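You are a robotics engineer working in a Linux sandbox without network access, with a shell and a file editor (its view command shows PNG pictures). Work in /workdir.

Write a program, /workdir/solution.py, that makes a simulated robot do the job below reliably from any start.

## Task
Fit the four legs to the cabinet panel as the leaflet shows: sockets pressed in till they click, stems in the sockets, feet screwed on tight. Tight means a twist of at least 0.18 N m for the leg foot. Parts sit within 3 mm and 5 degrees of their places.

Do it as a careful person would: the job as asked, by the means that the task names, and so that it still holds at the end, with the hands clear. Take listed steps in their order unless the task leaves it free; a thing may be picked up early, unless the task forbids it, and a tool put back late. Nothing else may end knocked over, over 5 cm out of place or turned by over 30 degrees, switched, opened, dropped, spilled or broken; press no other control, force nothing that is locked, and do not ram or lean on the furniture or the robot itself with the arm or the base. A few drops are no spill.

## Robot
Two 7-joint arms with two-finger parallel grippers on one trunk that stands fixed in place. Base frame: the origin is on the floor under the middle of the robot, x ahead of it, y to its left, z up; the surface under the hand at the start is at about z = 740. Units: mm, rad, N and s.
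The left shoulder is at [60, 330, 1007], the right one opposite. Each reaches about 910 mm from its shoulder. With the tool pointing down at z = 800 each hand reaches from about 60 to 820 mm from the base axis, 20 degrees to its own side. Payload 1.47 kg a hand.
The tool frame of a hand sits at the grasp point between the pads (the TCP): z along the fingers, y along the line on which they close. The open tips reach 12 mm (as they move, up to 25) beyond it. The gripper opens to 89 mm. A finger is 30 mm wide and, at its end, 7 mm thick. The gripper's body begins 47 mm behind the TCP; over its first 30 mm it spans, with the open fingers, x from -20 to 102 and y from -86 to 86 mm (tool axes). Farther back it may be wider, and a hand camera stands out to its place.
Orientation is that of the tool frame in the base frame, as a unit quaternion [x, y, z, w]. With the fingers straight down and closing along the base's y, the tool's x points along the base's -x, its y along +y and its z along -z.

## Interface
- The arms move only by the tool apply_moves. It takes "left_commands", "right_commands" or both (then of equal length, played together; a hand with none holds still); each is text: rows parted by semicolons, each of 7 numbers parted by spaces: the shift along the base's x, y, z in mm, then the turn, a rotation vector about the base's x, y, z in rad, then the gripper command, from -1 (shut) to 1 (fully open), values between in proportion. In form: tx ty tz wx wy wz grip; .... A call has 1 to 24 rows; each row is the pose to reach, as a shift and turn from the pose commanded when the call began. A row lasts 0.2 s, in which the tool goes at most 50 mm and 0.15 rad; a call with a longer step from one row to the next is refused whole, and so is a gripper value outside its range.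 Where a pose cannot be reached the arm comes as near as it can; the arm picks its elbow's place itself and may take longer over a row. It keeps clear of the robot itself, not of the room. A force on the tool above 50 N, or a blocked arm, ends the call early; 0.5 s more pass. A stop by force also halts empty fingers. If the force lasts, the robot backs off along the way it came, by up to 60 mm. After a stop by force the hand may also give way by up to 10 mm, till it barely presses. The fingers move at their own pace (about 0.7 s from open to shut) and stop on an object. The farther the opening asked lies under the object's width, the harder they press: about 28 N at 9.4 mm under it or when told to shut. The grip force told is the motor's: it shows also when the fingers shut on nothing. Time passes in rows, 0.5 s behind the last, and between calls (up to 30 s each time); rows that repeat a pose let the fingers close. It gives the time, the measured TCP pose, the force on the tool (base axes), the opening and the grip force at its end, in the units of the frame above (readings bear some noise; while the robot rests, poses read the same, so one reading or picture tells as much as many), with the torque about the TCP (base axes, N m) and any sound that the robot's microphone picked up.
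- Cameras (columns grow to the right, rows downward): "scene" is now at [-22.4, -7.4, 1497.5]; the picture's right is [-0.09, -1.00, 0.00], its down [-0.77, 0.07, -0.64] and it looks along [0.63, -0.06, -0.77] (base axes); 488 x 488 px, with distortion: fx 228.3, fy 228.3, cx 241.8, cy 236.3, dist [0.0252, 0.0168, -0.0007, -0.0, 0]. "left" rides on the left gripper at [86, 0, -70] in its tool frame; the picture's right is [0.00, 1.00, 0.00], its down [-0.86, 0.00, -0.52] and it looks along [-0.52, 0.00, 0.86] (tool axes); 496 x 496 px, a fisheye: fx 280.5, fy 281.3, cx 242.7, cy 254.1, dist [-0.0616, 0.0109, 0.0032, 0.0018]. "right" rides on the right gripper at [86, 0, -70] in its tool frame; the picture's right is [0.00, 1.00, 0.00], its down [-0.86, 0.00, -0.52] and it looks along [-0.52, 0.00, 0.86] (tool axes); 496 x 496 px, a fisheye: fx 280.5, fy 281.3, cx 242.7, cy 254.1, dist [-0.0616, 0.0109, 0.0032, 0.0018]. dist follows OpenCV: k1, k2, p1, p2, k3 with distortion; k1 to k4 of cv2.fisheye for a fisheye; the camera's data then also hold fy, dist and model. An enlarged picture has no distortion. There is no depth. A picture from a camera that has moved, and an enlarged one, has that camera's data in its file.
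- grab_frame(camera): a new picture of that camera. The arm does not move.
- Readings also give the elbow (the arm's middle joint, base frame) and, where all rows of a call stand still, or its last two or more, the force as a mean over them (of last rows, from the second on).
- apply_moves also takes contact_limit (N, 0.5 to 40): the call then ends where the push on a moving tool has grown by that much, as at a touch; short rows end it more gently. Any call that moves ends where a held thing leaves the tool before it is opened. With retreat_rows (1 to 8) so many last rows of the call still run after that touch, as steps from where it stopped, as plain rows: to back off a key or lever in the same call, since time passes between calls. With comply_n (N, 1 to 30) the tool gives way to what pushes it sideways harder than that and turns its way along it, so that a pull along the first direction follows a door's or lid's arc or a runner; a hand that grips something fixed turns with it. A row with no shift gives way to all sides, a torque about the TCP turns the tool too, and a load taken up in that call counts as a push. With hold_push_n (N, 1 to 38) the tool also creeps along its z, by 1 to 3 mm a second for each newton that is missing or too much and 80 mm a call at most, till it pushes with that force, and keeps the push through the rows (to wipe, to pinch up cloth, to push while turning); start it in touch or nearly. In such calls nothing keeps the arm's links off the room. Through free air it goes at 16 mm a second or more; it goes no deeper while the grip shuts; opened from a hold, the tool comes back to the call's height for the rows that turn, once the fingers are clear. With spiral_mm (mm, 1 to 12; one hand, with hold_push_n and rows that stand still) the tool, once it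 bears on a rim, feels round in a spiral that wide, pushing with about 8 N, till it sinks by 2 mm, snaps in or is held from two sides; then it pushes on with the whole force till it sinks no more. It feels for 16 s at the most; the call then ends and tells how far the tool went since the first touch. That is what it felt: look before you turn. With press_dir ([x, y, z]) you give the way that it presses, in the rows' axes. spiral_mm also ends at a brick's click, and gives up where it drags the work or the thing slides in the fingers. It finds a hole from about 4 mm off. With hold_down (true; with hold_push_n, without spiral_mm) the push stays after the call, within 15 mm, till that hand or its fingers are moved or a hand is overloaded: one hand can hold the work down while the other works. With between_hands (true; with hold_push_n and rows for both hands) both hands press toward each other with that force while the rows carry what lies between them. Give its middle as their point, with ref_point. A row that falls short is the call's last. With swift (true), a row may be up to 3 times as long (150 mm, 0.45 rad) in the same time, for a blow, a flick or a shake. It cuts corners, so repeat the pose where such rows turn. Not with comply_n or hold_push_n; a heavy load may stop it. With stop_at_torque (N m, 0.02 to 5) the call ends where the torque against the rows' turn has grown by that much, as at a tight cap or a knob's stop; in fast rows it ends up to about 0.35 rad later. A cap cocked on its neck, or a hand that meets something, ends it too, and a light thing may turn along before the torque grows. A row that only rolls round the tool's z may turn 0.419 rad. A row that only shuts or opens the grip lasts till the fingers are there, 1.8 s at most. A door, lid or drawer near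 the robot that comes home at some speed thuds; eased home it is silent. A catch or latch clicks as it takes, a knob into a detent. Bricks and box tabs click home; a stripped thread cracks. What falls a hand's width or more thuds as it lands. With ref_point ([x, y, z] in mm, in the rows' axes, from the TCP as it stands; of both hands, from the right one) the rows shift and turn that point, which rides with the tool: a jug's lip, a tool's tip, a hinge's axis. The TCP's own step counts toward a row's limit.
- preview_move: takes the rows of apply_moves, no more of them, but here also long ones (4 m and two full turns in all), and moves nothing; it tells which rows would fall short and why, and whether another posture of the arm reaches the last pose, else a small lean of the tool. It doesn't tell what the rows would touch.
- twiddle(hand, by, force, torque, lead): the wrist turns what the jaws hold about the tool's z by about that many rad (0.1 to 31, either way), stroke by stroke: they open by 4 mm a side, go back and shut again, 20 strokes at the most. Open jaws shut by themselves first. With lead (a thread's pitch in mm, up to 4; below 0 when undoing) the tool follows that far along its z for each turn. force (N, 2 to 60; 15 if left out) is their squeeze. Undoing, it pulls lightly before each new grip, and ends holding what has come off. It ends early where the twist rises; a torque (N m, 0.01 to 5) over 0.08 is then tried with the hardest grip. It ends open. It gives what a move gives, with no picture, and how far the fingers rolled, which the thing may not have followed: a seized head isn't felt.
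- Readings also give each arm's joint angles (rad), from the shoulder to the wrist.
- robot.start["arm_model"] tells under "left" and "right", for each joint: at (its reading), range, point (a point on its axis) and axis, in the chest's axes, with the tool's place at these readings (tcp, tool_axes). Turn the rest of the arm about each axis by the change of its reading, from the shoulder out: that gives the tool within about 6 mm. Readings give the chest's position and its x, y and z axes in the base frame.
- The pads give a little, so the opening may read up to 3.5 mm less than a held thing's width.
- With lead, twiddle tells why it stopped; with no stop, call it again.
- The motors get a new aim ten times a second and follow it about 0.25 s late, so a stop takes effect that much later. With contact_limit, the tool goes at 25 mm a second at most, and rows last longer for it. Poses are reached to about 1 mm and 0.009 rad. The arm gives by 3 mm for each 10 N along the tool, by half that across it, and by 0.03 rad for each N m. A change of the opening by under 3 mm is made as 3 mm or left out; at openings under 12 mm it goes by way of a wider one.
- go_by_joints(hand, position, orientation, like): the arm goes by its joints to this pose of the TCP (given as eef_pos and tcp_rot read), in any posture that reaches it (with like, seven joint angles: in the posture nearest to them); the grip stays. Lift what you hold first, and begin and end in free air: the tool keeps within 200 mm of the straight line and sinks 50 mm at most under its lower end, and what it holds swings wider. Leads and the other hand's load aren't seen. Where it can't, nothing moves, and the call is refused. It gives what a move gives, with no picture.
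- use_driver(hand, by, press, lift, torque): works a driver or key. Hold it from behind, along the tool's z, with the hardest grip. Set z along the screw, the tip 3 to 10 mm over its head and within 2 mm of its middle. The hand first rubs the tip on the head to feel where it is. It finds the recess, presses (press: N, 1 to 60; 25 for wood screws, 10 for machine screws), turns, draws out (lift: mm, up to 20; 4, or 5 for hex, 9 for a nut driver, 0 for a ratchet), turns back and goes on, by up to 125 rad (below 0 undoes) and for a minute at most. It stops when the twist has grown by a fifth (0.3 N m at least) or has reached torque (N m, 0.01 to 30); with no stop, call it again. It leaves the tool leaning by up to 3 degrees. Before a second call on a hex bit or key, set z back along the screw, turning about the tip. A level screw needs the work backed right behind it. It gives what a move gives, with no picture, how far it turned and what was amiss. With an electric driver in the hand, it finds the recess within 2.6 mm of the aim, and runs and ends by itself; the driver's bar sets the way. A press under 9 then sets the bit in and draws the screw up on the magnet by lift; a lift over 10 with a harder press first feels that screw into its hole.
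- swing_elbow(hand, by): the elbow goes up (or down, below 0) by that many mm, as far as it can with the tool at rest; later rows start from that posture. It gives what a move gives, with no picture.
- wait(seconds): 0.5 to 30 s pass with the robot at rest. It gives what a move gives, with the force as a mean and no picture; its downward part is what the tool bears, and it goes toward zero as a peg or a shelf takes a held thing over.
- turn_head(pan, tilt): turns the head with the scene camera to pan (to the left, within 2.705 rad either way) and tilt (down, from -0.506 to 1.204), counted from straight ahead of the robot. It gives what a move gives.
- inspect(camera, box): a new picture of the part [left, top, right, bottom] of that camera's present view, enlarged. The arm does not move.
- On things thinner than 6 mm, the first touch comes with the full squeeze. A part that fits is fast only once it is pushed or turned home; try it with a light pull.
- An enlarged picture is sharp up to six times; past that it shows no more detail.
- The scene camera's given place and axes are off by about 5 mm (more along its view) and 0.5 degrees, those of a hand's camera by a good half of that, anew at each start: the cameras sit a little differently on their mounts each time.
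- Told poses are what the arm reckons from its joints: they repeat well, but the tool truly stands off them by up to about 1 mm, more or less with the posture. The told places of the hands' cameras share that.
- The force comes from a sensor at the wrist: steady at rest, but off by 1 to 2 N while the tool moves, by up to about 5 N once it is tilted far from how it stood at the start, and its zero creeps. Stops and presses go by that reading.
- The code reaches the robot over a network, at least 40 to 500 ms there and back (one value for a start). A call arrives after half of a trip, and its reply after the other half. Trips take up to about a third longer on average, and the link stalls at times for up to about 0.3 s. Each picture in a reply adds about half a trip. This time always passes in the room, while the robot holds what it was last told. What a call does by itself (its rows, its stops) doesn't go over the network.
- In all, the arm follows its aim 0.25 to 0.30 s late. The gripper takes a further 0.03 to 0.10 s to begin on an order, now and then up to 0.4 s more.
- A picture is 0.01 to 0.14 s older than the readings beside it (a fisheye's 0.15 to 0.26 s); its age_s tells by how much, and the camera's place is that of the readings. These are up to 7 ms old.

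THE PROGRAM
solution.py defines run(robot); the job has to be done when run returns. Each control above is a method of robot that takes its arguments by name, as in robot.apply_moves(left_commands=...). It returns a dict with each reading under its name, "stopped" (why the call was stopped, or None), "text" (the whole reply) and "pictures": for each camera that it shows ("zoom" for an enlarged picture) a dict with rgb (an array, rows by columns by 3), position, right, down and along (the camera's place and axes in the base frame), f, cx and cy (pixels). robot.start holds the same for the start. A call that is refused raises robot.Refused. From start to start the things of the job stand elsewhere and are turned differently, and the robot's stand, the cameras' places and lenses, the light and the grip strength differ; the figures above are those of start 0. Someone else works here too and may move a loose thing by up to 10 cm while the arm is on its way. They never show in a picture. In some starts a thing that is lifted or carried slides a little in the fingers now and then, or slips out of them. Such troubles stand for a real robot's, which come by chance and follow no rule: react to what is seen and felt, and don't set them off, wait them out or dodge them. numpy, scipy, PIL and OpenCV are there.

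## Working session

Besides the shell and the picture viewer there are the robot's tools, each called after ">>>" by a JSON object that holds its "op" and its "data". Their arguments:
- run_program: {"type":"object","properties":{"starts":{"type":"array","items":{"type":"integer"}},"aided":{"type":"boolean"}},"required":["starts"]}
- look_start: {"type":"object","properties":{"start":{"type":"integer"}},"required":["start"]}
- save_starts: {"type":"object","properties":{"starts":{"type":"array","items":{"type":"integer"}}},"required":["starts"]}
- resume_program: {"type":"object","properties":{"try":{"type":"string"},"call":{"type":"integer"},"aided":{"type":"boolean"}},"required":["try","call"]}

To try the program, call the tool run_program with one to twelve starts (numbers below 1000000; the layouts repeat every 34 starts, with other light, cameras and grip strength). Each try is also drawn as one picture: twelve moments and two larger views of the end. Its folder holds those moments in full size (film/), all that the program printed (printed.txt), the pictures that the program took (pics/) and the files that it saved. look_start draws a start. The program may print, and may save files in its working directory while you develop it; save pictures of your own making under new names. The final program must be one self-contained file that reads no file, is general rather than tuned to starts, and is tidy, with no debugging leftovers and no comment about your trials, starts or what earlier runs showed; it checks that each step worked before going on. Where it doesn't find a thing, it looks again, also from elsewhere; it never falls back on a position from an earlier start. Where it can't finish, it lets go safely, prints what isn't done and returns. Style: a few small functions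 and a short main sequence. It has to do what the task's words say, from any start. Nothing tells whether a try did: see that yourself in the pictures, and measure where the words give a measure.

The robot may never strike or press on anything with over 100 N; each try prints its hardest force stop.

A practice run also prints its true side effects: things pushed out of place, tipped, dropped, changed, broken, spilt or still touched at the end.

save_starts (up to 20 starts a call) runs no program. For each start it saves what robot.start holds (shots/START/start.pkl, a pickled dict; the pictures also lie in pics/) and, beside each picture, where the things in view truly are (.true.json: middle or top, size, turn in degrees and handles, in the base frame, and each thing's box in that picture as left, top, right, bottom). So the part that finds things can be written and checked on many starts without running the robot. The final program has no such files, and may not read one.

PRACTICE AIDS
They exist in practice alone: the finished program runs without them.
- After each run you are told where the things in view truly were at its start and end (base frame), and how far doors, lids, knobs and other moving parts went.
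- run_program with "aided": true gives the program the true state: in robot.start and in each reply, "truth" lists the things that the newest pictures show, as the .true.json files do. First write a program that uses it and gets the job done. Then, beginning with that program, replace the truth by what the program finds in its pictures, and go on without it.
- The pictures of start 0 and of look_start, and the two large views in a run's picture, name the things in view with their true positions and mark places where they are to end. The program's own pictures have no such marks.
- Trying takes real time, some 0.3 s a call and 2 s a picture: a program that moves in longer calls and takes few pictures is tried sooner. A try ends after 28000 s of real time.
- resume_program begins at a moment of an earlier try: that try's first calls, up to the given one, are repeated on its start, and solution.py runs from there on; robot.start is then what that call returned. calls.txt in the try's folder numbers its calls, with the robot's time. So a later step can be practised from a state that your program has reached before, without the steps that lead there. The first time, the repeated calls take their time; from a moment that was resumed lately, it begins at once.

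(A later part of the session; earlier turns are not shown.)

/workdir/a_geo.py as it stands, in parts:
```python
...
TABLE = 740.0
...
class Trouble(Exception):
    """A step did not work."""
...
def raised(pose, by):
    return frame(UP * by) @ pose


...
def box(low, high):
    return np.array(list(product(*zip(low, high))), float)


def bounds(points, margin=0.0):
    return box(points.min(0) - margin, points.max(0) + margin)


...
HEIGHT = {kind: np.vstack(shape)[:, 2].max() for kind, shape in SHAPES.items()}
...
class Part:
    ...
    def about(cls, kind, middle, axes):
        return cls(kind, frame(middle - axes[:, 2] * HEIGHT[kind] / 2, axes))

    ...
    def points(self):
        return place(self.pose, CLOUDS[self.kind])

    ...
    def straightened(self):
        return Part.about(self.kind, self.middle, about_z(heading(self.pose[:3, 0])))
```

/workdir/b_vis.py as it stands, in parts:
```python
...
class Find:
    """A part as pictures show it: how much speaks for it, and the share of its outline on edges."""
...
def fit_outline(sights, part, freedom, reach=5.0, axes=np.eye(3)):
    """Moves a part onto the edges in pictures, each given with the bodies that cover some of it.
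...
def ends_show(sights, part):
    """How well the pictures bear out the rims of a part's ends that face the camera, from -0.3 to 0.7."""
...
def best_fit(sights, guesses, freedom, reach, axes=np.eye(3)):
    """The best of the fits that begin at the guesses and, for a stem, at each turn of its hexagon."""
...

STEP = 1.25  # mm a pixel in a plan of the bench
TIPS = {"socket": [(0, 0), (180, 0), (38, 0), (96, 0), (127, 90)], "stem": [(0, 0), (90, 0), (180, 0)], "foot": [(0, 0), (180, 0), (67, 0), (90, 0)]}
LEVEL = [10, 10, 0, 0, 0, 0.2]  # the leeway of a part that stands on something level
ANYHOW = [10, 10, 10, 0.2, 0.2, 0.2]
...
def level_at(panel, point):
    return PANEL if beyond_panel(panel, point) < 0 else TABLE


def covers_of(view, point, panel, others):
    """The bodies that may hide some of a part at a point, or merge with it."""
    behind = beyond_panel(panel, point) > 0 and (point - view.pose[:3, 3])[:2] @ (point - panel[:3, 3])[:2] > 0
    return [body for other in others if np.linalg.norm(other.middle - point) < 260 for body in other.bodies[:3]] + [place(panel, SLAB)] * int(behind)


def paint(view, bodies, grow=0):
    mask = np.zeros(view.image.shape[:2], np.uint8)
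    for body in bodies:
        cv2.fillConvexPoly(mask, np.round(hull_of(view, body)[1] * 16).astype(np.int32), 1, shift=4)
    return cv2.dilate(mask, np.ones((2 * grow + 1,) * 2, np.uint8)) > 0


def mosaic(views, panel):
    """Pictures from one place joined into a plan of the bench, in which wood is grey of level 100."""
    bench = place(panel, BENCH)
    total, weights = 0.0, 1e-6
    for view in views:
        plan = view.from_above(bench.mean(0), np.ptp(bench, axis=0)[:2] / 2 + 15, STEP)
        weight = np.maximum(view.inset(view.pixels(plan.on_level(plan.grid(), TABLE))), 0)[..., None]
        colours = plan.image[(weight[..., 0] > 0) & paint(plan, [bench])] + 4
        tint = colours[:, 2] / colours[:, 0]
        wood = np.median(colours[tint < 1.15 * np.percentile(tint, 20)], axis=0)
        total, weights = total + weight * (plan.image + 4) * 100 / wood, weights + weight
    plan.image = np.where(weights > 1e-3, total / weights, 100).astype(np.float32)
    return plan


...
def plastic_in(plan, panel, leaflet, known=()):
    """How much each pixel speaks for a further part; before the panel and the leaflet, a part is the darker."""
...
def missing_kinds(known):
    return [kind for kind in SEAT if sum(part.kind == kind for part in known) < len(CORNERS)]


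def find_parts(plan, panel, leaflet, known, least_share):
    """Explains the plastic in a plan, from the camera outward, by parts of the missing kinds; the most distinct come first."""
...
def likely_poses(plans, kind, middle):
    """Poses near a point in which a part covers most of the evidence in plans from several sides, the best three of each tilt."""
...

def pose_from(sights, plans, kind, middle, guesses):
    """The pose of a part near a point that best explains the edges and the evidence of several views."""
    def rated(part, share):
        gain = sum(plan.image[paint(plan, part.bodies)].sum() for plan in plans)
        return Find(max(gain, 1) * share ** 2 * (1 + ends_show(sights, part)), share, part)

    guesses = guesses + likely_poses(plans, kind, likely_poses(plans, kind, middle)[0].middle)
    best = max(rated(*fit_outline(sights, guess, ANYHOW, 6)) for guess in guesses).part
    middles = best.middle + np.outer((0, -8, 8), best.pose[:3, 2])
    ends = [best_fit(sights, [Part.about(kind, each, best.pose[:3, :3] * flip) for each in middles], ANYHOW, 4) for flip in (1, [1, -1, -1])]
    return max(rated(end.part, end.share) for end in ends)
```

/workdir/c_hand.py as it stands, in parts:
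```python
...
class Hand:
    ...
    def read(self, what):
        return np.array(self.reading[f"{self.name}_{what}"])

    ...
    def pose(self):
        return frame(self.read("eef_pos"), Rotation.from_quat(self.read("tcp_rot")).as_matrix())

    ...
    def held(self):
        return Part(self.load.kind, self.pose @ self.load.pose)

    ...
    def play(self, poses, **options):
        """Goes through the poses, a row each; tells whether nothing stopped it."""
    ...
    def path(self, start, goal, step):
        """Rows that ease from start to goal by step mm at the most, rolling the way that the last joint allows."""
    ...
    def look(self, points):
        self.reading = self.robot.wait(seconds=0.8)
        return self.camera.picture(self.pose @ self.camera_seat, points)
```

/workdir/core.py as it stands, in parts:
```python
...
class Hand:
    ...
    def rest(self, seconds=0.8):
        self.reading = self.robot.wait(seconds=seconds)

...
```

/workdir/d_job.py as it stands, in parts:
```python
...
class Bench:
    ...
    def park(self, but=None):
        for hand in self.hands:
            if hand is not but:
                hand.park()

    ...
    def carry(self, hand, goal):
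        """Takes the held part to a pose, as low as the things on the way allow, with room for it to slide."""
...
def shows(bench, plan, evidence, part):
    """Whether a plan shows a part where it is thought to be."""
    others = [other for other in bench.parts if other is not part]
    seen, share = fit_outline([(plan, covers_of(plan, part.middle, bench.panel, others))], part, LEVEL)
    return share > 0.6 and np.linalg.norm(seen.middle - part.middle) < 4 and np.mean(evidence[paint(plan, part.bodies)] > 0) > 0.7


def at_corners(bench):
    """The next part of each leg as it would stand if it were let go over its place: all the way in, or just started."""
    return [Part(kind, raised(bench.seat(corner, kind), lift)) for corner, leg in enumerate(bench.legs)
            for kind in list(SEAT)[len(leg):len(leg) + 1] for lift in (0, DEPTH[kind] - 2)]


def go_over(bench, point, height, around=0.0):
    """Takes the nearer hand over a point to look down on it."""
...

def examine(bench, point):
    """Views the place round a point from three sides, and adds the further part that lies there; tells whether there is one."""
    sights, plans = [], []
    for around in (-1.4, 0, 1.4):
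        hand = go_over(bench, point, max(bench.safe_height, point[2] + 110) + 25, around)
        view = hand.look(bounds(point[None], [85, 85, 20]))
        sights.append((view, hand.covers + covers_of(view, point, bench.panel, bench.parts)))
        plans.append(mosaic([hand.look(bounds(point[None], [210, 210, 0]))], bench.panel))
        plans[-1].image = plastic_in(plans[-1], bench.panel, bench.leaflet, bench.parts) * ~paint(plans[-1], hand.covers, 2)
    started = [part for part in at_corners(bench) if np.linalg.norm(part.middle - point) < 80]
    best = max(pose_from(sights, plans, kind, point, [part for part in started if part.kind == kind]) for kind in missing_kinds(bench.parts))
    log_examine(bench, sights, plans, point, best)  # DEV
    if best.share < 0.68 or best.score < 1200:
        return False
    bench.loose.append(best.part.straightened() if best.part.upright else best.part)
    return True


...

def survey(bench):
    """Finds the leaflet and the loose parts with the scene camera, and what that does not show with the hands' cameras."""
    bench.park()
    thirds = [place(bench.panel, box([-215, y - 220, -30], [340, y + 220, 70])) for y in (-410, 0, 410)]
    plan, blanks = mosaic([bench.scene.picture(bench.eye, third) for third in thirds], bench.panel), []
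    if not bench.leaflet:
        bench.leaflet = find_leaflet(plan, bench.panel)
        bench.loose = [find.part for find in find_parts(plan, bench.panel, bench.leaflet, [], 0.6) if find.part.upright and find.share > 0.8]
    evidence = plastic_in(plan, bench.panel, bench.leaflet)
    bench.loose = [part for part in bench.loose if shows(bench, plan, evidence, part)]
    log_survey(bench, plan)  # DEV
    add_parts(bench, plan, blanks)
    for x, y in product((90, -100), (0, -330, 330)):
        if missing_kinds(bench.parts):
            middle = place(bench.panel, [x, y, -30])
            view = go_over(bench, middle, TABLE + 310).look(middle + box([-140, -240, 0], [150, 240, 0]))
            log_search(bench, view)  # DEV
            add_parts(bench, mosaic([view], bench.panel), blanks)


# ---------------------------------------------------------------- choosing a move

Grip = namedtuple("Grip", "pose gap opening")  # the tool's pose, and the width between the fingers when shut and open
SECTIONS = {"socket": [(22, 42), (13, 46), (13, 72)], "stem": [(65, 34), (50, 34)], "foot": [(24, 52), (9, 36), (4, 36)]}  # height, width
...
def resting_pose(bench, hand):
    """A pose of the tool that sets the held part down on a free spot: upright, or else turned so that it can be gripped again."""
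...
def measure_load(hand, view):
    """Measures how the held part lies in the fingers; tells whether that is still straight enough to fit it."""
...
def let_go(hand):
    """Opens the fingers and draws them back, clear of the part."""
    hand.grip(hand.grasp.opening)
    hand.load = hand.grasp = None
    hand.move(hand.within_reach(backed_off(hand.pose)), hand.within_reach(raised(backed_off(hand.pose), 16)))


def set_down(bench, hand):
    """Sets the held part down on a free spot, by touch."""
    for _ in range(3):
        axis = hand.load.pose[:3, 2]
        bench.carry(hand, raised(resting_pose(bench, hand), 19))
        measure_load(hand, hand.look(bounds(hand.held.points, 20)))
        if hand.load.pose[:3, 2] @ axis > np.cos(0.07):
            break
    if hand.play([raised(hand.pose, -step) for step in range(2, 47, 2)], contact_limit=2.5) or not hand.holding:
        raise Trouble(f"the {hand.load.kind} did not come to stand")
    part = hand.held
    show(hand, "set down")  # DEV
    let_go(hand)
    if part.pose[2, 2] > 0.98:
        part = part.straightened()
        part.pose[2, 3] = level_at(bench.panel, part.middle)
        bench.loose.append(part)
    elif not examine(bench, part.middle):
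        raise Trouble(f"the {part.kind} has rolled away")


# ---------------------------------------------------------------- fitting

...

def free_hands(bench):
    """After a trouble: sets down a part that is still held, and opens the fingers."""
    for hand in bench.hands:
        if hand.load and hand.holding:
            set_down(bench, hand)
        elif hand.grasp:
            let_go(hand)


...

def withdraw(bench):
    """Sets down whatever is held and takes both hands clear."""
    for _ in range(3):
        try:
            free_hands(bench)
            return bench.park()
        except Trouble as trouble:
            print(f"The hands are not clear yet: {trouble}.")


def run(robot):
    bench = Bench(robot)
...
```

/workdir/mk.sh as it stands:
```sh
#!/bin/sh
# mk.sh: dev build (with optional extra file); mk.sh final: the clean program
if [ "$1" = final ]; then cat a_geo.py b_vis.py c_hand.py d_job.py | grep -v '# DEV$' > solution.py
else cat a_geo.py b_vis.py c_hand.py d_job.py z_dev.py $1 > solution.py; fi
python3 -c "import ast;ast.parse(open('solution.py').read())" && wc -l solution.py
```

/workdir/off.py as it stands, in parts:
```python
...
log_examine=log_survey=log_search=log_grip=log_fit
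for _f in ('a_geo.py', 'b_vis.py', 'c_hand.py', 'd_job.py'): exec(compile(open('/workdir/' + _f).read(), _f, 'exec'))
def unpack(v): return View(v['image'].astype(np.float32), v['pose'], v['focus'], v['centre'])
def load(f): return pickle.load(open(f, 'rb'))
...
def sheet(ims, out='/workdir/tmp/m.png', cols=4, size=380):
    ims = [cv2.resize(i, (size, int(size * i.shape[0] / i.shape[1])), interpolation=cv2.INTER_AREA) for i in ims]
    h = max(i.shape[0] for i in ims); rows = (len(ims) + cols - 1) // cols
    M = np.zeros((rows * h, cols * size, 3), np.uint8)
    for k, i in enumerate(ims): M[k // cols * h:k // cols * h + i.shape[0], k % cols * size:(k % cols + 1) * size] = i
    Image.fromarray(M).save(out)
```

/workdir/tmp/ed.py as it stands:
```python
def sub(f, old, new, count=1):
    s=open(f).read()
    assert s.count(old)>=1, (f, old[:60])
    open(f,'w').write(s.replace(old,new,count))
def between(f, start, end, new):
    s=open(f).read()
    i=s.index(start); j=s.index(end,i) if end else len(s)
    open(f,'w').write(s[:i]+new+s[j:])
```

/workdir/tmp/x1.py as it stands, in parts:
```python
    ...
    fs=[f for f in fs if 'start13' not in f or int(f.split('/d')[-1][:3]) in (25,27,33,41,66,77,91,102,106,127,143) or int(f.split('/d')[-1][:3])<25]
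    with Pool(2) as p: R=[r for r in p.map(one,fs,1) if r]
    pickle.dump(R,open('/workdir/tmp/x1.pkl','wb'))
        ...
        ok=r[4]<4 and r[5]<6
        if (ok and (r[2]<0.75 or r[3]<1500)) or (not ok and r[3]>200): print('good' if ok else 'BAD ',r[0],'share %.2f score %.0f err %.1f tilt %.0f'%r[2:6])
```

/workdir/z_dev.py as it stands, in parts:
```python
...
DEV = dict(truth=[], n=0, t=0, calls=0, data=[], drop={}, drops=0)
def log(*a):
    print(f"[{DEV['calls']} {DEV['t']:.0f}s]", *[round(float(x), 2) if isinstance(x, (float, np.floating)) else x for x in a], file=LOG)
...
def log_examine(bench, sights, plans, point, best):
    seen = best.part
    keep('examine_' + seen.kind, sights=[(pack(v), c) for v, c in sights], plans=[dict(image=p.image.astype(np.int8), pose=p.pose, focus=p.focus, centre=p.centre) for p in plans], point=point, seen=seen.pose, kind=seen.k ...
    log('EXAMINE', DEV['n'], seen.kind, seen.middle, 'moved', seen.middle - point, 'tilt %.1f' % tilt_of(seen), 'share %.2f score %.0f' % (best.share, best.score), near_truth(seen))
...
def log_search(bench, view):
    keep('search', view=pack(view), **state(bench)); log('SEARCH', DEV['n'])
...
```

```bash
cd /workdir && cat > tmp/e1.py <<'EOF'
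exec(open('tmp/ed.py').read())
between('b_vis.py', 'def pose_from', None, '''def pose_from(sights, plans, kind, middle, guesses):
    """The pose of a part near a point that best explains the edges and the evidence of several views."""
    def rated(part, share):
        gain = sum(plan.image[paint(plan, part.bodies)].sum() for plan in plans)
        return Find(max(gain, 1) * share ** 2 * (1 + ends_show(sights, part)), share, part)

    def refined(part, flip):
        middles = part.middle + np.outer(np.linspace(-0.16, 0.16, 5) * HEIGHT[kind], part.pose[:3, 2])
        end = best_fit(sights, [Part.about(kind, each, part.pose[:3, :3] * flip) for each in middles], ANYHOW, 4)
        return rated(end.part, end.share)

    guesses = guesses + likely_poses(plans, kind, likely_poses(plans, kind, middle)[0].middle)
    rough = sorted((rated(*fit_outline(sights, guess, ANYHOW, 6)) for guess in guesses), reverse=True)
    return max(refined(find.part, flip) for find in rough[:3] for flip in (1, [1, -1, -1]))
''')
s=open('tmp/x1.py').read()
s=s.replace("    with Pool(2)","    if sys.argv[2:]: fs=[f for f in fs if any(k.split(':')[0]+'/d%03d'%int(k.split(':')[1]) in f for k in sys.argv[2:])]\n    with Pool(2)").replace("if (ok and (r[2]<0.75 or r[3]<1500))","if sys.argv[2:] or (ok and (r[2]<0.75 or r[3]<1500))")
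open('tmp/x1.py','w').write(s)
EOF
python3 tmp/e1.py; time python3 tmp/x1.py 022 start13:25 start13:66 start13:77 start13:102 start6:27 start7:32 start7:34 start9:28 start9:29 start9:30 start9:36 start9:41
```

```text
12 good 4 cpu 13.4 max 20.4
good 022_start13/d025_stem share 0.61 score 3855 err 1.7 tilt 2
BAD  022_start13/d066_stem share 0.39 score 1440 err 5.1 tilt 2
BAD  022_start13/d077_stem share 0.42 score 2103 err 6.9 tilt 16
BAD  022_start13/d102_stem share 0.53 score 2556 err 11.5 tilt 17
good 022_start6/d027_stem share 0.86 score 1461 err 0.8 tilt 1
BAD  022_start7/d032_stem share 0.28 score 350 err 125.8 tilt 106
good 022_start7/d034_stem share 0.99 score 9239 err 0.3 tilt 0
BAD  022_start9/d028_stem share 0.76 score 4548 err 4.9 tilt 0
BAD  022_start9/d029_stem share 0.42 score 1424 err 8.5 tilt 16
good 022_start9/d030_stem share 0.81 score 5104 err 3.5 tilt 0
BAD  022_start9/d036_foot share 0.35 score 647 err 157.0 tilt 112
BAD  022_start9/d041_stem share 0.35 score 503 err 461.0 tilt 19
real	1m28.001s
user	2m41.698s
sys	0m0.195s
```

```bash
cd /workdir && cat > tmp/v10.py <<'EOF'
import sys; sys.path.insert(0,'/workdir')
from off import *
ims=[]
for f in sorted(glob.glob('/workdir/runs/022_start13/d*_search*'))[:6]:
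    d=load(f); v=unpack(d['view']); plan=mosaic([v],d['panel'])
    known=[Part(k,p) for k,p,_ in d['loose']]+[Part(k,p) for leg in d['legs'] for k,p in leg.items()]
    ev=plastic_in(plan,d['panel'],Part('leaflet',d['leaflet']),known)
    im=np.clip(plan.image*1.3,0,255).astype(np.uint8); im[ev>0]=(255,0,0); ims+= [d['view']['image'],im]
sheet(ims,cols=4,size=480)
EOF
python3 tmp/v10.py
```

```text
(no output)
```

View /workdir/tmp/m.png

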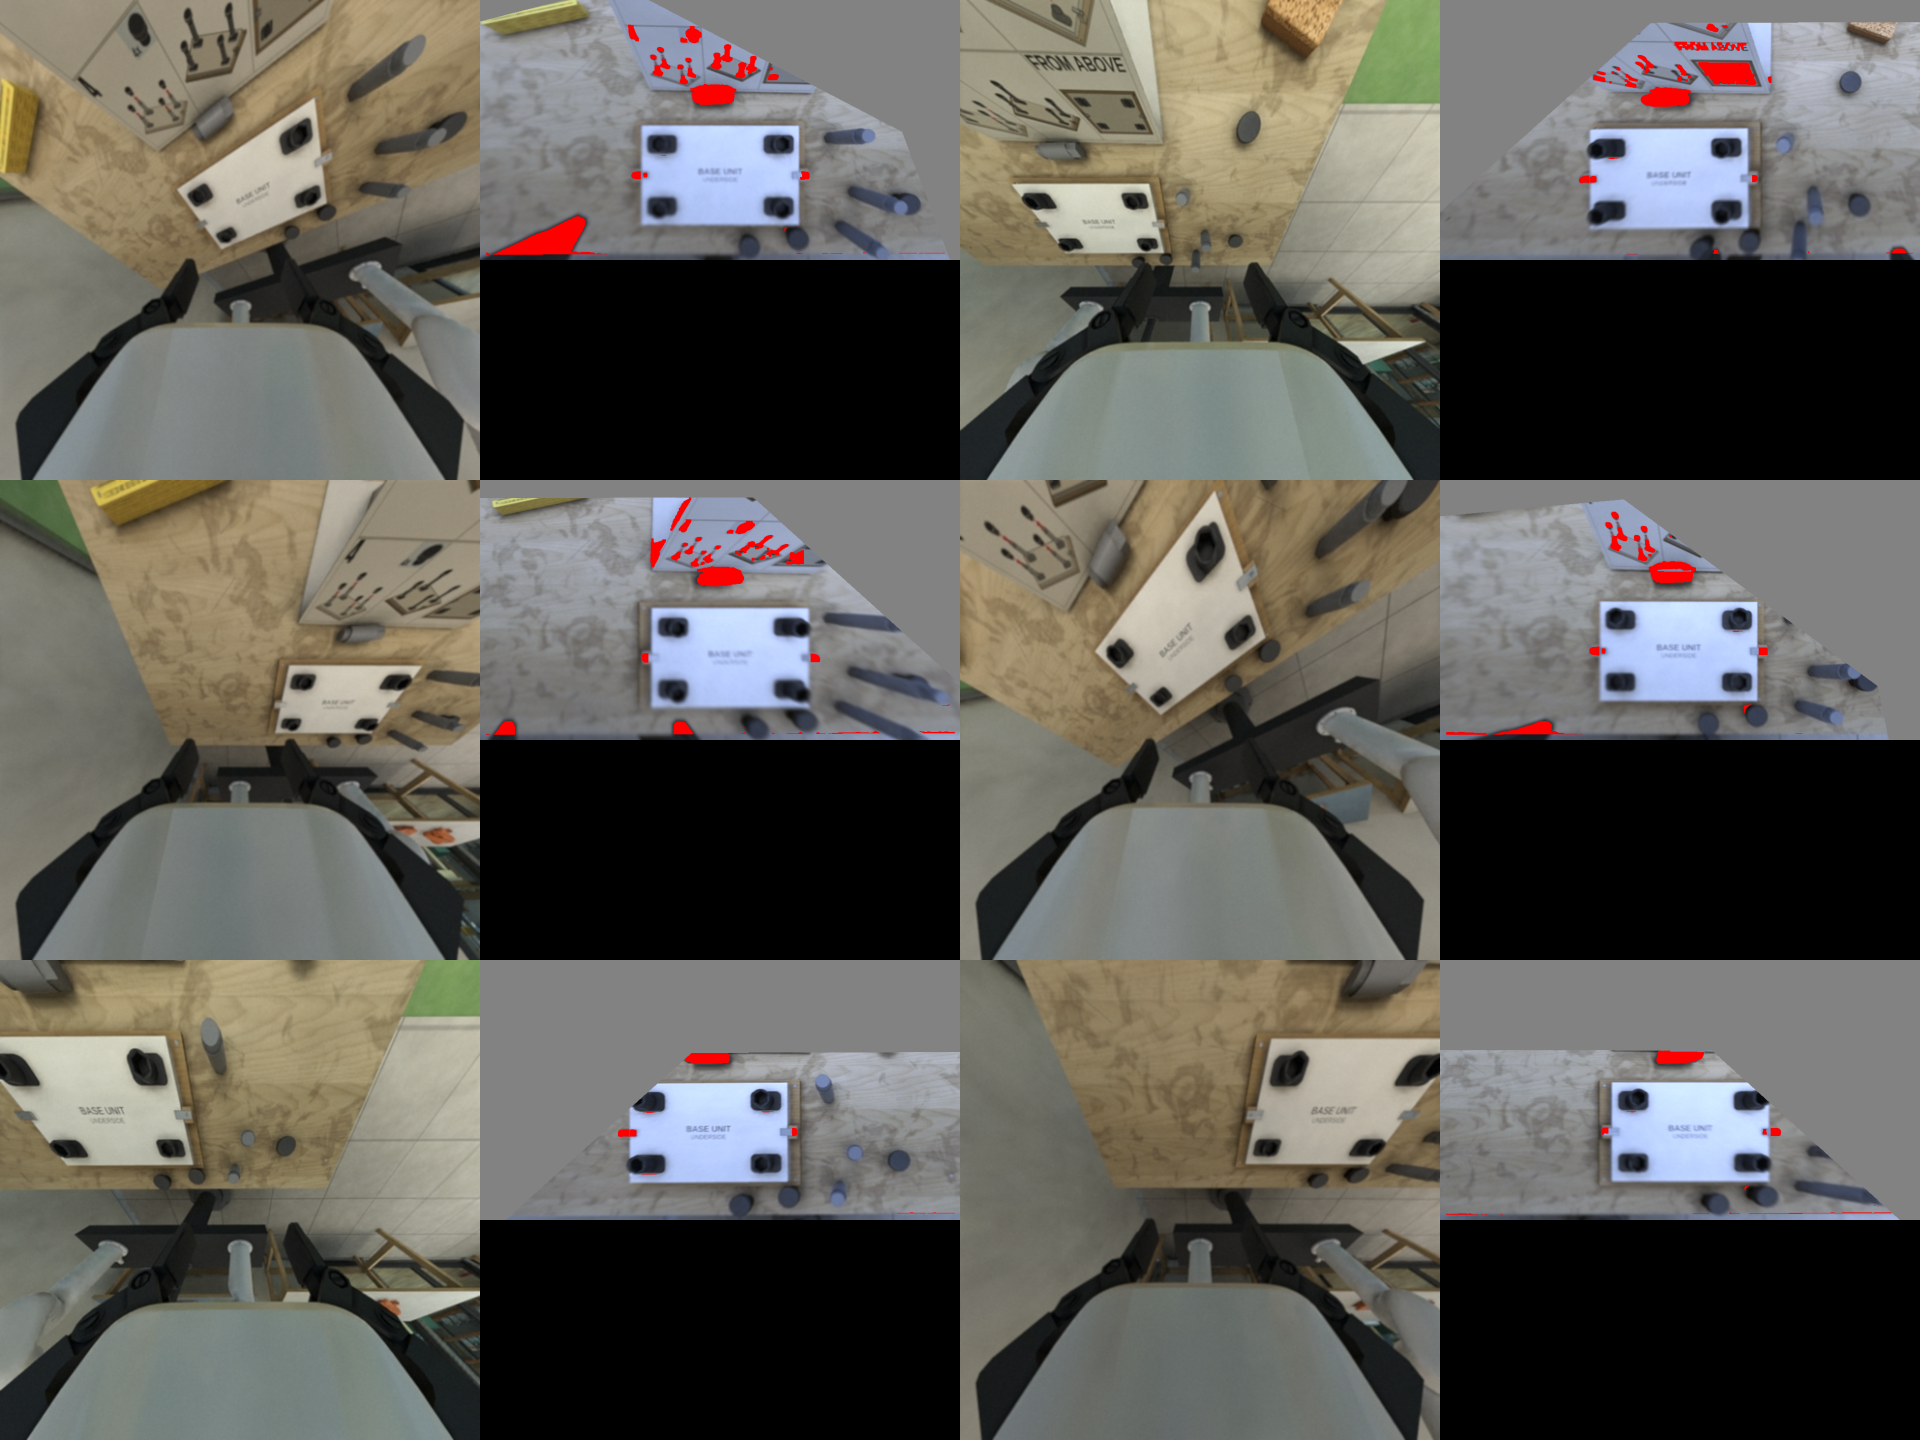

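```bash
cd /workdir && cat > tmp/e1.py <<'EOF'
exec(open('tmp/ed.py').read())
f='d_job.py'
between(f, 'def examine', 'def survey', '''def examine(bench, guess):
    """Views the place of a guessed part from three sides, and adds the further part that lies there; tells whether there is one."""
    point, sights, plans = guess.middle, [], []
    for around in (-1.4, 0, 1.4):
        hand = go_over(bench, point, max(bench.safe_height, point[2] + 110) + 25, around)
        view = hand.look(bounds(point[None], [85, 85, 20]))
        sights.append((view, hand.covers + covers_of(view, point, bench.panel, bench.parts)))
        plans.append(mosaic([hand.look(bounds(point[None], [210, 210, 0]))], bench.panel))
        plans[-1].image = plastic_in(plans[-1], bench.panel, bench.leaflet, bench.parts) * ~paint(plans[-1], hand.covers, 2)
    guesses = [guess] + [part for part in at_corners(bench) if np.linalg.norm(part.middle - point) < 80]
    best = max(pose_from(sights, plans, kind, point, [part for part in guesses if part.kind == kind]) for kind in missing_kinds(bench.parts))
    log_examine(bench, sights, plans, point, best)  # DEV
    if best.share < 0.55 or best.score < 900:
        return False
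    bench.loose.append(best.part.straightened() if best.part.upright else best.part)
    return True


def add_parts(bench, plan, blanks):
    """Examines the places where a plan shows plastic that is not accounted for; blanks are those that held nothing."""
    most = len(blanks) + 3
    while missing_kinds(bench.parts) and len(blanks) < most:
        evidence = plastic_in(plan, bench.panel, bench.leaflet, bench.loose)
        guesses = [part for part in at_corners(bench) if shows(bench, plan, evidence, part)]
        guesses += [find.part for find in find_parts(plan, bench.panel, bench.leaflet, bench.parts, 0.35)]
        guesses = [part for part in guesses if all(np.linalg.norm(part.middle - blank) > 30 for blank in blanks)]
        if not guesses:
            return
        if not examine(bench, guesses[0]):
            blanks.append(guesses[0].middle)


''')
between(f, '''            view = go_over(bench, middle, TABLE + 310)''', '''

# ---------------------------------------------------------------- choosing a move''', '''            hand = go_over(bench, middle, TABLE + 310)
            plan = mosaic([hand.look(middle + box([-140, -240, 0], [150, 240, 0]))], bench.panel)
            plan.image[paint(plan, hand.covers, 6)] = WOOD
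            log_search(bench, plan)  # DEV
            add_parts(bench, plan, blanks)
''')
between(f, 'def set_down', '# ---------------------------------------------------------------- fitting', '''def lower(bench, hand):
    """Lowers the held part until it bears on what is under it, lets go, and notes how it has come to rest."""
    for _ in range(4):
        stopped = not hand.play([raised(hand.pose, -step) for step in range(2, 83, 2)], contact_limit=2.5)
        part, level = hand.held, level_at(bench.panel, hand.held.middle)
        log("   lowered to", part.points[:, 2].min() - level)  # DEV
        if part.points[:, 2].min() < level + 5 or not hand.holding:
            break
    if not stopped or not hand.holding:
        raise Trouble(f"the {part.kind} did not come to stand")
    let_go(hand)
    if part.pose[2, 2] > 0.98:
        part = part.straightened()
        part.pose[2, 3] = level
        bench.loose.append(part)
    elif not examine(bench, part):
        raise Trouble(f"the {part.kind} has rolled away")


def set_down(bench, hand):
    """Takes the held part over a free spot, again if it is found to have swung in the fingers, and lowers it."""
    for _ in range(3):
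        axis = hand.load.pose[:3, 2]
        bench.carry(hand, raised(resting_pose(bench, hand), 55))
        measure_load(hand, hand.look(bounds(hand.held.points, 25)))
        if hand.load.pose[:3, 2] @ axis > np.cos(0.07):
            break
    lower(bench, hand)


''')
sub(f, '''def free_hands(bench):''', '''def free_hands(bench, put=set_down):''')
sub(f, '''            set_down(bench, hand)
        elif hand.grasp:''', '''            put(bench, hand)
        elif hand.grasp:''')
between(f, 'def withdraw', 'def run', '''def withdraw(bench):
    """Sets down whatever is held, if need be right where the hand is, and takes both hands clear."""
    for put in (set_down, lower, lower):
        try:
            free_hands(bench, put)
            return bench.park()
        except Trouble as trouble:
            print(f"The hands are not clear yet: {trouble}.")


''')
f='b_vis.py'
sub(f, 'STEP = 1.25  # mm a pixel in a plan of the bench\n', 'STEP = 1.25  # mm a pixel in a plan of the bench\nWOOD = 100  # the grey that a plan gives the bench\'s wood\n')
sub(f, '"""Pictures from one place joined into a plan of the bench, in which wood is grey of level 100."""', '"""Pictures from one place joined into a plan of the bench, with its wood turned grey."""')
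sub(f, '(plan.image + 4) * 100 / wood', '(plan.image + 4) * WOOD / wood')
sub(f, 'total / weights, 100)', 'total / weights, WOOD)')
EOF
python3 tmp/e1.py && ./mk.sh
```

```text
1404 solution.py
```

>>> {"op": "run_program", "data": {"starts": [34,35,36,37,38,39,40,41,42,43,44,45], "aided": true}}

```text
start 34: the program ran to its end; ended at 1109 s after 526 calls; force stops 0; side effects: none; picture: runs/023_start34/film.png
truly, at the start (base frame, mm): leg stem middle [723.0, -472.0, 790.0], turned -67.0 degrees; leg stem middle [459.0, -544.0, 790.0], turned -87.0 degrees; leg stem middle [767.0, -230.0, 790.0], turned -145.0 degrees; leg stem middle [520.0, -342.0, 790.0], turned 154.0 degrees; leg socket middle [519.0, 245.0, 757.0], turned 4.0 degrees; leg foot middle [447.0, -42.0, 755.0], turned -111.0 degrees; leg socket middle [542.0, 443.0, 757.0], turned 104.0 degrees; leg foot middle [437.0, -449.0, 755.0], turned -90.0 degrees; leg socket middle [639.0, 227.0, 757.0], turned 3.0 degrees; leg foot middle [646.0, -327.0, 755.0], turned 157.0 degrees; leg socket middle [516.0, 329.0, 757.0], turned 35.0 degrees; leg foot middle [736.0, -343.0, 755.0], turned 78.0 degrees
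truly, at the end (base frame, mm): leg stem middle [540.0, -190.0, 825.0], turned -33.0 degrees; leg stem middle [540.0, 90.0, 825.0], turned -32.0 degrees; leg stem middle [690.0, 90.0, 825.0], turned -93.0 degrees; leg stem middle [690.0, -190.0, 825.0], turned 147.0 degrees; leg socket middle [690.0, 90.0, 778.0], turned 90.0 degrees; leg foot middle [690.0, 90.0, 875.0], turned -123.0 degrees; leg socket middle [540.0, -190.0, 778.0], turned 90.0 degrees; leg foot middle [540.0, 90.0, 875.0], turned -31.0 degrees; leg socket middle [540.0, 90.0, 778.0], turned 90.0 degrees; leg foot middle [690.0, -190.0, 875.0], turned -169.0 degrees; leg socket middle [690.0, -190.0, 778.0], turned -90.0 degrees; leg foot middle [540.0, -190.0, 875.0], turned 102.0 degrees
Trying again: the grip missed the socket.

start 35: the program ran to its end; ended at 1019 s after 492 calls; force stops 0; side effects: none; picture: runs/023_start35/film.png
truly, at the start (base frame, mm): leg stem middle [437.0, -99.0, 790.0], turned -170.0 degrees; leg stem middle [701.0, -506.0, 790.0], turned -170.0 degrees; leg stem middle [874.0, -339.0, 790.0], turned -155.0 degrees; leg stem middle [777.0, -198.0, 790.0], turned 130.0 degrees; leg socket middle [608.0, 228.0, 757.0], turned 48.0 degrees; leg foot middle [775.0, -300.0, 755.0], turned 38.0 degrees; leg socket middle [479.0, 232.0, 757.0], turned 115.0 degrees; leg foot middle [527.0, -492.0, 755.0], turned 162.0 degrees; leg socket middle [755.0, 209.0, 757.0], turned -64.0 degrees; leg foot middle [671.0, -390.0, 755.0], turned -52.0 degrees; leg socket middle [691.0, 373.0, 757.0], turned 123.0 degrees; leg foot middle [533.0, -374.0, 755.0], turned -82.0 degrees
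truly, at the end (base frame, mm): leg stem middle [690.0, 90.0, 825.0], turned -152.0 degrees; leg stem middle [690.0, -190.0, 825.0], turned -153.0 degrees; leg stem middle [540.0, 90.0, 825.0], turned -33.0 degrees; leg stem middle [540.0, -190.0, 825.0], turned 147.0 degrees; leg socket middle [690.0, 90.0, 778.0], turned 90.0 degrees; leg foot middle [690.0, 90.0, 875.0], turned 83.0 degrees; leg socket middle [690.0, -190.0, 778.0], turned 90.0 degrees; leg foot middle [540.0, 90.0, 875.0], turned -137.0 degrees; leg socket middle [540.0, 90.0, 778.0], turned -90.0 degrees; leg foot middle [540.0, -190.0, 875.0], turned -30.0 degrees; leg socket middle [540.0, -190.0, 778.0], turned 90.0 degrees; leg foot middle [690.0, -190.0, 875.0], turned -63.0 degrees

start 36: the program ran to its end; ended at 909 s after 458 calls; force stops 0; side effects: none; picture: runs/023_start36/film.png
truly, at the start (base frame, mm): leg stem middle [461.0, -117.0, 790.0], turned 106.0 degrees; leg stem middle [540.0, -517.0, 790.0], turned -159.0 degrees; leg stem middle [648.0, -325.0, 790.0], turned -16.0 degrees; leg stem middle [745.0, -307.0, 790.0], turned -67.0 degrees; leg socket middle [466.0, 252.0, 757.0], turned 19.0 degrees; leg foot middle [451.0, -346.0, 755.0], turned -180.0 degrees; leg socket middle [592.0, 457.0, 757.0], turned 164.0 degrees; leg foot middle [525.0, -416.0, 755.0], turned -85.0 degrees; leg socket middle [677.0, 200.0, 757.0], turned 14.0 degrees; leg foot middle [558.0, -342.0, 755.0], turned -88.0 degrees; leg socket middle [691.0, 382.0, 757.0], turned -172.0 degrees; leg foot middle [681.0, -475.0, 755.0], turned 175.0 degrees
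truly, at the end (base frame, mm): leg stem middle [690.0, 90.0, 825.0], turned 147.0 degrees; leg stem middle [540.0, 90.0, 825.0], turned -93.0 degrees; leg stem middle [540.0, -190.0, 825.0], turned 27.0 degrees; leg stem middle [690.0, -190.0, 825.0], turned -93.0 degrees; leg socket middle [690.0, -190.0, 778.0], turned -90.0 degrees; leg foot middle [690.0, -190.0, 875.0], turned -162.0 degrees; leg socket middle [540.0, -190.0, 778.0], turned 90.0 degrees; leg foot middle [540.0, 90.0, 875.0], turned -19.0 degrees; leg socket middle [690.0, 90.0, 778.0], turned 90.0 degrees; leg foot middle [540.0, -190.0, 875.0], turned -79.0 degrees; leg socket middle [540.0, 90.0, 778.0], turned -90.0 degrees; leg foot middle [690.0, 90.0, 875.0], turned -121.0 degrees

start 37: the program ran to its end; ended at 1007 s after 476 calls; force stops 0; side effects: none; picture: runs/023_start37/film.png
truly, at the start (base frame, mm): leg stem middle [521.0, -326.0, 790.0], turned 143.0 degrees; leg stem middle [851.0, -195.0, 790.0], turned -62.0 degrees; leg stem middle [880.0, -314.0, 790.0], turned -105.0 degrees; leg stem middle [508.0, -390.0, 790.0], turned 115.0 degrees; leg socket middle [731.0, 337.0, 757.0], turned 108.0 degrees; leg foot middle [597.0, -248.0, 755.0], turned -49.0 degrees; leg socket middle [481.0, 336.0, 757.0], turned 88.0 degrees; leg foot middle [445.0, -100.0, 755.0], turned -9.0 degrees; leg socket middle [634.0, 329.0, 757.0], turned -98.0 degrees; leg foot middle [699.0, -303.0, 755.0], turned 26.0 degrees; leg socket middle [724.0, 450.0, 757.0], turned -94.0 degrees; leg foot middle [465.0, -226.0, 755.0], turned -1.0 degrees
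truly, at the end (base frame, mm): leg stem middle [690.0, -90.0, 825.0], turned 148.0 degrees; leg stem middle [690.0, 190.0, 825.0], turned -93.0 degrees; leg stem middle [540.0, 190.0, 825.0], turned -153.0 degrees; leg stem middle [540.0, -90.0, 825.0], turned 147.0 degrees; leg socket middle [540.0, -90.0, 778.0], turned 90.0 degrees; leg foot middle [690.0, -90.0, 875.0], turned -37.0 degrees; leg socket middle [540.0, 190.0, 778.0], turned 90.0 degrees; leg foot middle [540.0, 190.0, 875.0], turned 162.0 degrees; leg socket middle [690.0, 190.0, 778.0], turned -90.0 degrees; leg foot middle [540.0, -90.0, 876.0], turned 58.0 degrees; leg socket middle [690.0, -90.0, 778.0], turned -90.0 degrees; leg foot middle [690.0, 190.0, 875.0], turned 51.0 degrees

start 38: the program ran to its end; ended at 1162 s after 520 calls; force stops 0; side effects: none; picture: runs/023_start38/film.png
truly, at the start (base frame, mm): leg stem middle [450.0, 22.0, 790.0], turned 128.0 degrees; leg stem middle [621.0, -459.0, 790.0], turned 152.0 degrees; leg stem middle [740.0, -246.0, 790.0], turned -12.0 degrees; leg stem middle [612.0, -330.0, 790.0], turned -20.0 degrees; leg socket middle [671.0, 363.0, 757.0], turned 49.0 degrees; leg foot middle [609.0, -255.0, 755.0], turned 92.0 degrees; leg socket middle [461.0, 357.0, 757.0], turned 107.0 degrees; leg foot middle [465.0, -251.0, 755.0], turned -9.0 degrees; leg socket middle [568.0, 372.0, 757.0], turned 41.0 degrees; leg foot middle [810.0, -239.0, 755.0], turned -22.0 degrees; leg socket middle [626.0, 542.0, 757.0], turned 97.0 degrees; leg foot middle [792.0, -401.0, 755.0], turned 135.0 degrees
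truly, at the end (base frame, mm): leg stem middle [690.0, 190.0, 825.0], turned 147.0 degrees; leg stem middle [540.0, 190.0, 825.0], turned -153.0 degrees; leg stem middle [690.0, -90.0, 825.0], turned 27.0 degrees; leg stem middle [540.0, -90.0, 825.0], turned 27.0 degrees; leg socket middle [540.0, 190.0, 778.0], turned 90.0 degrees; leg foot middle [690.0, -90.0, 875.0], turned 119.0 degrees; leg socket middle [690.0, 190.0, 778.0], turned 90.0 degrees; leg foot middle [540.0, -90.0, 875.0], turned 29.0 degrees; leg socket middle [540.0, -90.0, 778.0], turned 90.0 degrees; leg foot middle [690.0, 190.0, 875.0], turned -118.0 degrees; leg socket middle [690.0, -90.0, 778.0], turned 90.0 degrees; leg foot middle [540.0, 190.0, 875.0], turned 125.0 degrees
Trying again: the grip missed the foot.

start 39: the program ran to its end; ended at 948 s after 462 calls; force stops 0; side effects: none; picture: runs/023_start39/film.png
truly, at the start (base frame, mm): leg stem middle [440.0, 132.0, 790.0], turned -156.0 degrees; leg stem middle [676.0, -139.0, 790.0], turned -65.0 degrees; leg stem middle [756.0, -204.0, 790.0], turned -2.0 degrees; leg stem middle [782.0, -329.0, 790.0], turned -119.0 degrees; leg socket middle [537.0, 458.0, 757.0], turned -33.0 degrees; leg foot middle [461.0, -200.0, 755.0], turned -99.0 degrees; leg socket middle [449.0, 356.0, 758.0], turned -4.0 degrees; leg foot middle [648.0, -270.0, 755.0], turned -121.0 degrees; leg socket middle [672.0, 459.0, 757.0], turned -1.0 degrees; leg foot middle [563.0, -141.0, 755.0], turned 168.0 degrees; leg socket middle [547.0, 676.0, 757.0], turned 151.0 degrees; leg foot middle [432.0, -38.0, 755.0], turned 168.0 degrees
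truly, at the end (base frame, mm): leg stem middle [690.0, 290.0, 825.0], turned -153.0 degrees; leg stem middle [540.0, 10.0, 825.0], turned -33.0 degrees; leg stem middle [540.0, 290.0, 825.0], turned 27.0 degrees; leg stem middle [690.0, 10.0, 825.0], turned -93.0 degrees; leg socket middle [690.0, 290.0, 778.0], turned -90.0 degrees; leg foot middle [690.0, 11.0, 876.0], turned -57.0 degrees; leg socket middle [690.0, 10.0, 778.0], turned -90.0 degrees; leg foot middle [540.0, 10.0, 875.0], turned -79.0 degrees; leg socket middle [540.0, 290.0, 778.0], turned -90.0 degrees; leg foot middle [540.0, 290.0, 875.0], turned -129.0 degrees; leg socket middle [540.0, 10.0, 778.0], turned 90.0 degrees; leg foot middle [690.0, 290.0, 875.0], turned -159.0 degrees

start 40: the program ran to its end; ended at 1153 s after 559 calls; force stops 0; side effects: none; picture: runs/023_start40/film.png
truly, at the start (base frame, mm): leg stem middle [635.0, -209.0, 790.0], turned 2.0 degrees; leg stem middle [536.0, -300.0, 790.0], turned 130.0 degrees; leg stem middle [732.0, -356.0, 790.0], turned -65.0 degrees; leg stem middle [733.0, -218.0, 790.0], turned -1.0 degrees; leg socket middle [614.0, 296.0, 757.0], turned -170.0 degrees; leg foot middle [474.0, -215.0, 755.0], turned 102.0 degrees; leg socket middle [484.0, 502.0, 757.0], turned 47.0 degrees; leg foot middle [452.0, -318.0, 755.0], turned 77.0 degrees; leg socket middle [448.0, 121.0, 757.0], turned -96.0 degrees; leg foot middle [579.0, -453.0, 755.0], turned 103.0 degrees; leg socket middle [705.0, 382.0, 757.0], turned 80.0 degrees; leg foot middle [638.0, -291.0, 755.0], turned -97.0 degrees
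truly, at the end (base frame, mm): leg stem middle [690.0, -90.0, 825.0], turned 28.0 degrees; leg stem middle [690.0, 190.0, 825.0], turned 147.0 degrees; leg stem middle [540.0, 190.0, 825.0], turned -33.0 degrees; leg stem middle [540.0, -90.0, 825.0], turned 27.0 degrees; leg socket middle [690.0, 190.0, 778.0], turned -90.0 degrees; leg foot middle [690.0, 190.0, 875.0], turned 155.0 degrees; leg socket middle [540.0, -90.0, 778.0], turned 90.0 degrees; leg foot middle [540.0, -90.0, 875.0], turned 110.0 degrees; leg socket middle [690.0, -90.0, 778.0], turned -90.0 degrees; leg foot middle [540.0, 190.0, 875.0], turned -142.0 degrees; leg socket middle [540.0, 190.0, 778.0], turned 90.0 degrees; leg foot middle [690.0, -90.0, 875.0], turned -70.0 degrees
Trying again: the grip missed the socket.
Trying again: the left hand was stopped: stopped in row 10 (left hand): the held thing left the tool; the commanded pose is now the measured one.

start 41: the program ran to its end; ended at 1118 s after 519 calls; force stops 0; side effects: none; picture: runs/023_start41/film.png
truly, at the start (base frame, mm): leg stem middle [430.0, -146.0, 790.0], turned 78.0 degrees; leg stem middle [490.0, -503.0, 790.0], turned -87.0 degrees; leg stem middle [668.0, -280.0, 790.0], turned 88.0 degrees; leg stem middle [810.0, -295.0, 790.0], turned 141.0 degrees; leg socket middle [654.0, 212.0, 757.0], turned -172.0 degrees; leg foot middle [452.0, -314.0, 755.0], turned -90.0 degrees; leg socket middle [552.0, 435.0, 757.0], turned -17.0 degrees; leg foot middle [672.0, -501.0, 755.0], turned -168.0 degrees; leg socket middle [709.0, 307.0, 757.0], turned -145.0 degrees; leg foot middle [781.0, -392.0, 755.0], turned 101.0 degrees; leg socket middle [535.0, 296.0, 757.0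], turned 149.0 degrees; leg foot middle [546.0, -354.0, 755.0], turned -139.0 degrees
truly, at the end (base frame, mm): leg stem middle [690.0, 90.0, 825.0], turned 87.0 degrees; leg stem middle [540.0, -190.0, 825.0], turned -33.0 degrees; leg stem middle [690.0, -190.0, 825.0], turned 87.0 degrees; leg stem middle [540.0, 90.0, 825.0], turned 148.0 degrees; leg socket middle [690.0, 90.0, 778.0], turned -90.0 degrees; leg foot middle [689.0, -190.0, 876.0], turned -70.0 degrees; leg socket middle [540.0, -190.0, 778.0], turned -90.0 degrees; leg foot middle [540.0, 90.0, 875.0], turned -103.0 degrees; leg socket middle [690.0, -190.0, 778.0], turned 90.0 degrees; leg foot middle [690.0, 90.0, 875.0], turned 151.0 degrees; leg socket middle [540.0, 90.0, 778.0], turned 90.0 degrees; leg foot middle [540.0, -190.0, 875.0], turned -117.0 degrees
Trying again: the grip missed the socket.

start 42: the program ran to its end; ended at 1192 s after 501 calls; force stops 0; side effects: none; picture: runs/023_start42/film.png
truly, at the start (base frame, mm): leg stem middle [704.0, -233.0, 790.0], turned 172.0 degrees; leg stem middle [727.0, -420.0, 790.0], turned -48.0 degrees; leg stem middle [645.0, -238.0, 790.0], turned -133.0 degrees; leg stem middle [575.0, -227.0, 790.0], turned 124.0 degrees; leg socket middle [769.0, 301.0, 757.0], turned -99.0 degrees; leg foot middle [509.0, -425.0, 755.0], turned -38.0 degrees; leg socket middle [515.0, 339.0, 757.0], turned -1.0 degrees; leg foot middle [781.0, -260.0, 755.0], turned -165.0 degrees; leg socket middle [454.0, 236.0, 758.0], turned 139.0 degrees; leg foot middle [461.0, -38.0, 755.0], turned -28.0 degrees; leg socket middle [602.0, 428.0, 757.0], turned 38.0 degrees; leg foot middle [604.0, -347.0, 755.0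], turned 151.0 degrees
truly, at the end (base frame, mm): leg stem middle [540.0, -90.0, 825.0], turned -153.0 degrees; leg stem middle [540.0, 190.0, 825.0], turned -33.0 degrees; leg stem middle [690.0, 190.0, 825.0], turned -93.0 degrees; leg stem middle [690.0, -90.0, 825.0], turned 147.0 degrees; leg socket middle [690.0, 190.0, 778.0], turned -90.0 degrees; leg foot middle [540.0, -90.0, 875.0], turned 11.0 degrees; leg socket middle [540.0, 190.0, 778.0], turned -90.0 degrees; leg foot middle [690.0, 190.0, 875.0], turned 95.0 degrees; leg socket middle [690.0, -90.0, 778.0], turned 90.0 degrees; leg foot middle [540.0, 190.0, 875.0], turned 137.0 degrees; leg socket middle [540.0, -90.0, 778.0], turned 90.0 degrees; leg foot middle [690.0, -90.0, 875.0], turned 180.0 degrees

start 43: the program ran to its end; ended at 1011 s after 500 calls; force stops 0; side effects: none; picture: runs/023_start43/film.png
truly, at the start (base frame, mm): leg stem middle [635.0, -180.0, 790.0], turned 102.0 degrees; leg stem middle [685.0, -381.0, 790.0], turned 60.0 degrees; leg stem middle [858.0, -185.0, 790.0], turned -118.0 degrees; leg stem middle [454.0, -377.0, 790.0], turned -70.0 degrees; leg socket middle [468.0, 414.0, 757.0], turned 60.0 degrees; leg foot middle [455.0, 91.0, 755.0], turned -163.0 degrees; leg socket middle [662.0, 564.0, 757.0], turned 68.0 degrees; leg foot middle [752.0, -169.0, 755.0], turned 177.0 degrees; leg socket middle [452.0, 235.0, 758.0], turned -145.0 degrees; leg foot middle [479.0, -198.0, 755.0], turned 117.0 degrees; leg socket middle [603.0, 417.0, 757.0], turned 78.0 degrees; leg foot middle [767.0, -361.0, 755.0], turned -76.0 degrees
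truly, at the end (base frame, mm): leg stem middle [690.0, -40.0, 825.0], turned 87.0 degrees; leg stem middle [690.0, 240.0, 825.0], turned 147.0 degrees; leg stem middle [540.0, 240.0, 825.0], turned -93.0 degrees; leg stem middle [540.0, -40.0, 825.0], turned -33.0 degrees; leg socket middle [540.0, 240.0, 778.0], turned 90.0 degrees; leg foot middle [690.0, 240.0, 875.0], turned -165.0 degrees; leg socket middle [540.0, -40.0, 778.0], turned 90.0 degrees; leg foot middle [690.0, -40.0, 875.0], turned 166.0 degrees; leg socket middle [690.0, -40.0, 778.0], turned 90.0 degrees; leg foot middle [540.0, 240.0, 875.0], turned 159.0 degrees; leg socket middle [690.0, 240.0, 778.0], turned 90.0 degrees; leg foot middle [540.0, -40.0, 875.0], turned -41.0 degrees
Trying again: the grip missed the socket.

start 44: the program ran to its end; ended at 1071 s after 460 calls; force stops 0; side effects: none; picture: runs/023_start44/film.png
truly, at the start (base frame, mm): leg stem middle [823.0, -19.0, 790.0], turned 14.0 degrees; leg stem middle [625.0, -53.0, 790.0], turned 113.0 degrees; leg stem middle [632.0, -137.0, 790.0], turned -41.0 degrees; leg stem middle [774.0, -209.0, 790.0], turned -162.0 degrees; leg socket middle [443.0, 446.0, 757.0], turned 114.0 degrees; leg foot middle [434.0, 10.0, 755.0], turned 79.0 degrees; leg socket middle [450.0, 595.0, 757.0], turned 141.0 degrees; leg foot middle [530.0, -65.0, 755.0], turned -10.0 degrees; leg socket middle [578.0, 547.0, 757.0], turned -129.0 degrees; leg foot middle [585.0, -217.0, 755.0], turned -115.0 degrees; leg socket middle [618.0, 656.0, 757.0], turned -176.0 degrees; leg foot middle [446.0, 227.0, 755.0], turned 68.0 degrees
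truly, at the end (base frame, mm): leg stem middle [540.0, 390.0, 825.0], turned -33.0 degrees; leg stem middle [689.0, 390.0, 825.0], turned 147.0 degrees; leg stem middle [540.0, 110.0, 825.0], turned -33.0 degrees; leg stem middle [690.0, 110.0, 825.0], turned -93.0 degrees; leg socket middle [690.0, 390.0, 778.0], turned 90.0 degrees; leg foot middle [540.0, 390.0, 875.0], turned 123.0 degrees; leg socket middle [690.0, 110.0, 778.0], turned 90.0 degrees; leg foot middle [690.0, 110.0, 875.0], turned 23.0 degrees; leg socket middle [540.0, 390.0, 778.0], turned -90.0 degrees; leg foot middle [540.0, 110.0, 875.0], turned -80.0 degrees; leg socket middle [540.0, 110.0, 778.0], turned 90.0 degrees; leg foot middle [689.0, 390.0, 876.0], turned 83.0 degrees

start 45: the program ran to its end; ended at 980 s after 440 calls; force stops 0; side effects: none; picture: runs/023_start45/film.png
truly, at the start (base frame, mm): leg stem middle [553.0, -391.0, 790.0], turned 73.0 degrees; leg stem middle [550.0, -485.0, 790.0], turned -96.0 degrees; leg stem middle [895.0, -390.0, 790.0], turned 176.0 degrees; leg stem middle [752.0, -290.0, 790.0], turned -130.0 degrees; leg socket middle [476.0, 240.0, 757.0], turned -170.0 degrees; leg foot middle [417.0, -186.0, 755.0], turned -69.0 degrees; leg socket middle [543.0, 500.0, 757.0], turned -21.0 degrees; leg foot middle [615.0, -305.0, 755.0], turned 28.0 degrees; leg socket middle [569.0, 297.0, 757.0], turned -1.0 degrees; leg foot middle [729.0, -400.0, 755.0], turned -89.0 degrees; leg socket middle [666.0, 297.0, 757.0], turned 99.0 degrees; leg foot middle [467.0, -303.0, 755.0], turned 67.0 degrees
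truly, at the end (base frame, mm): leg stem middle [540.0, -140.0, 825.0], turned 147.0 degrees; leg stem middle [540.0, 140.0, 825.0], turned -32.0 degrees; leg stem middle [690.0, 140.0, 825.0], turned 147.0 degrees; leg stem middle [690.0, -140.0, 825.0], turned -93.0 degrees; leg socket middle [690.0, -140.0, 778.0], turned 90.0 degrees; leg foot middle [690.0, 140.0, 875.0], turned -18.0 degrees; leg socket middle [540.0, -140.0, 778.0], turned -90.0 degrees; leg foot middle [540.0, -140.0, 875.0], turned 58.0 degrees; leg socket middle [540.0, 140.0, 778.0], turned 90.0 degrees; leg foot middle [540.0, 140.0, 875.0], turned -31.0 degrees; leg socket middle [690.0, 140.0, 778.0], turned 90.0 degrees; leg foot middle [690.0, -140.0, 875.0], turned 86.0 degrees
```

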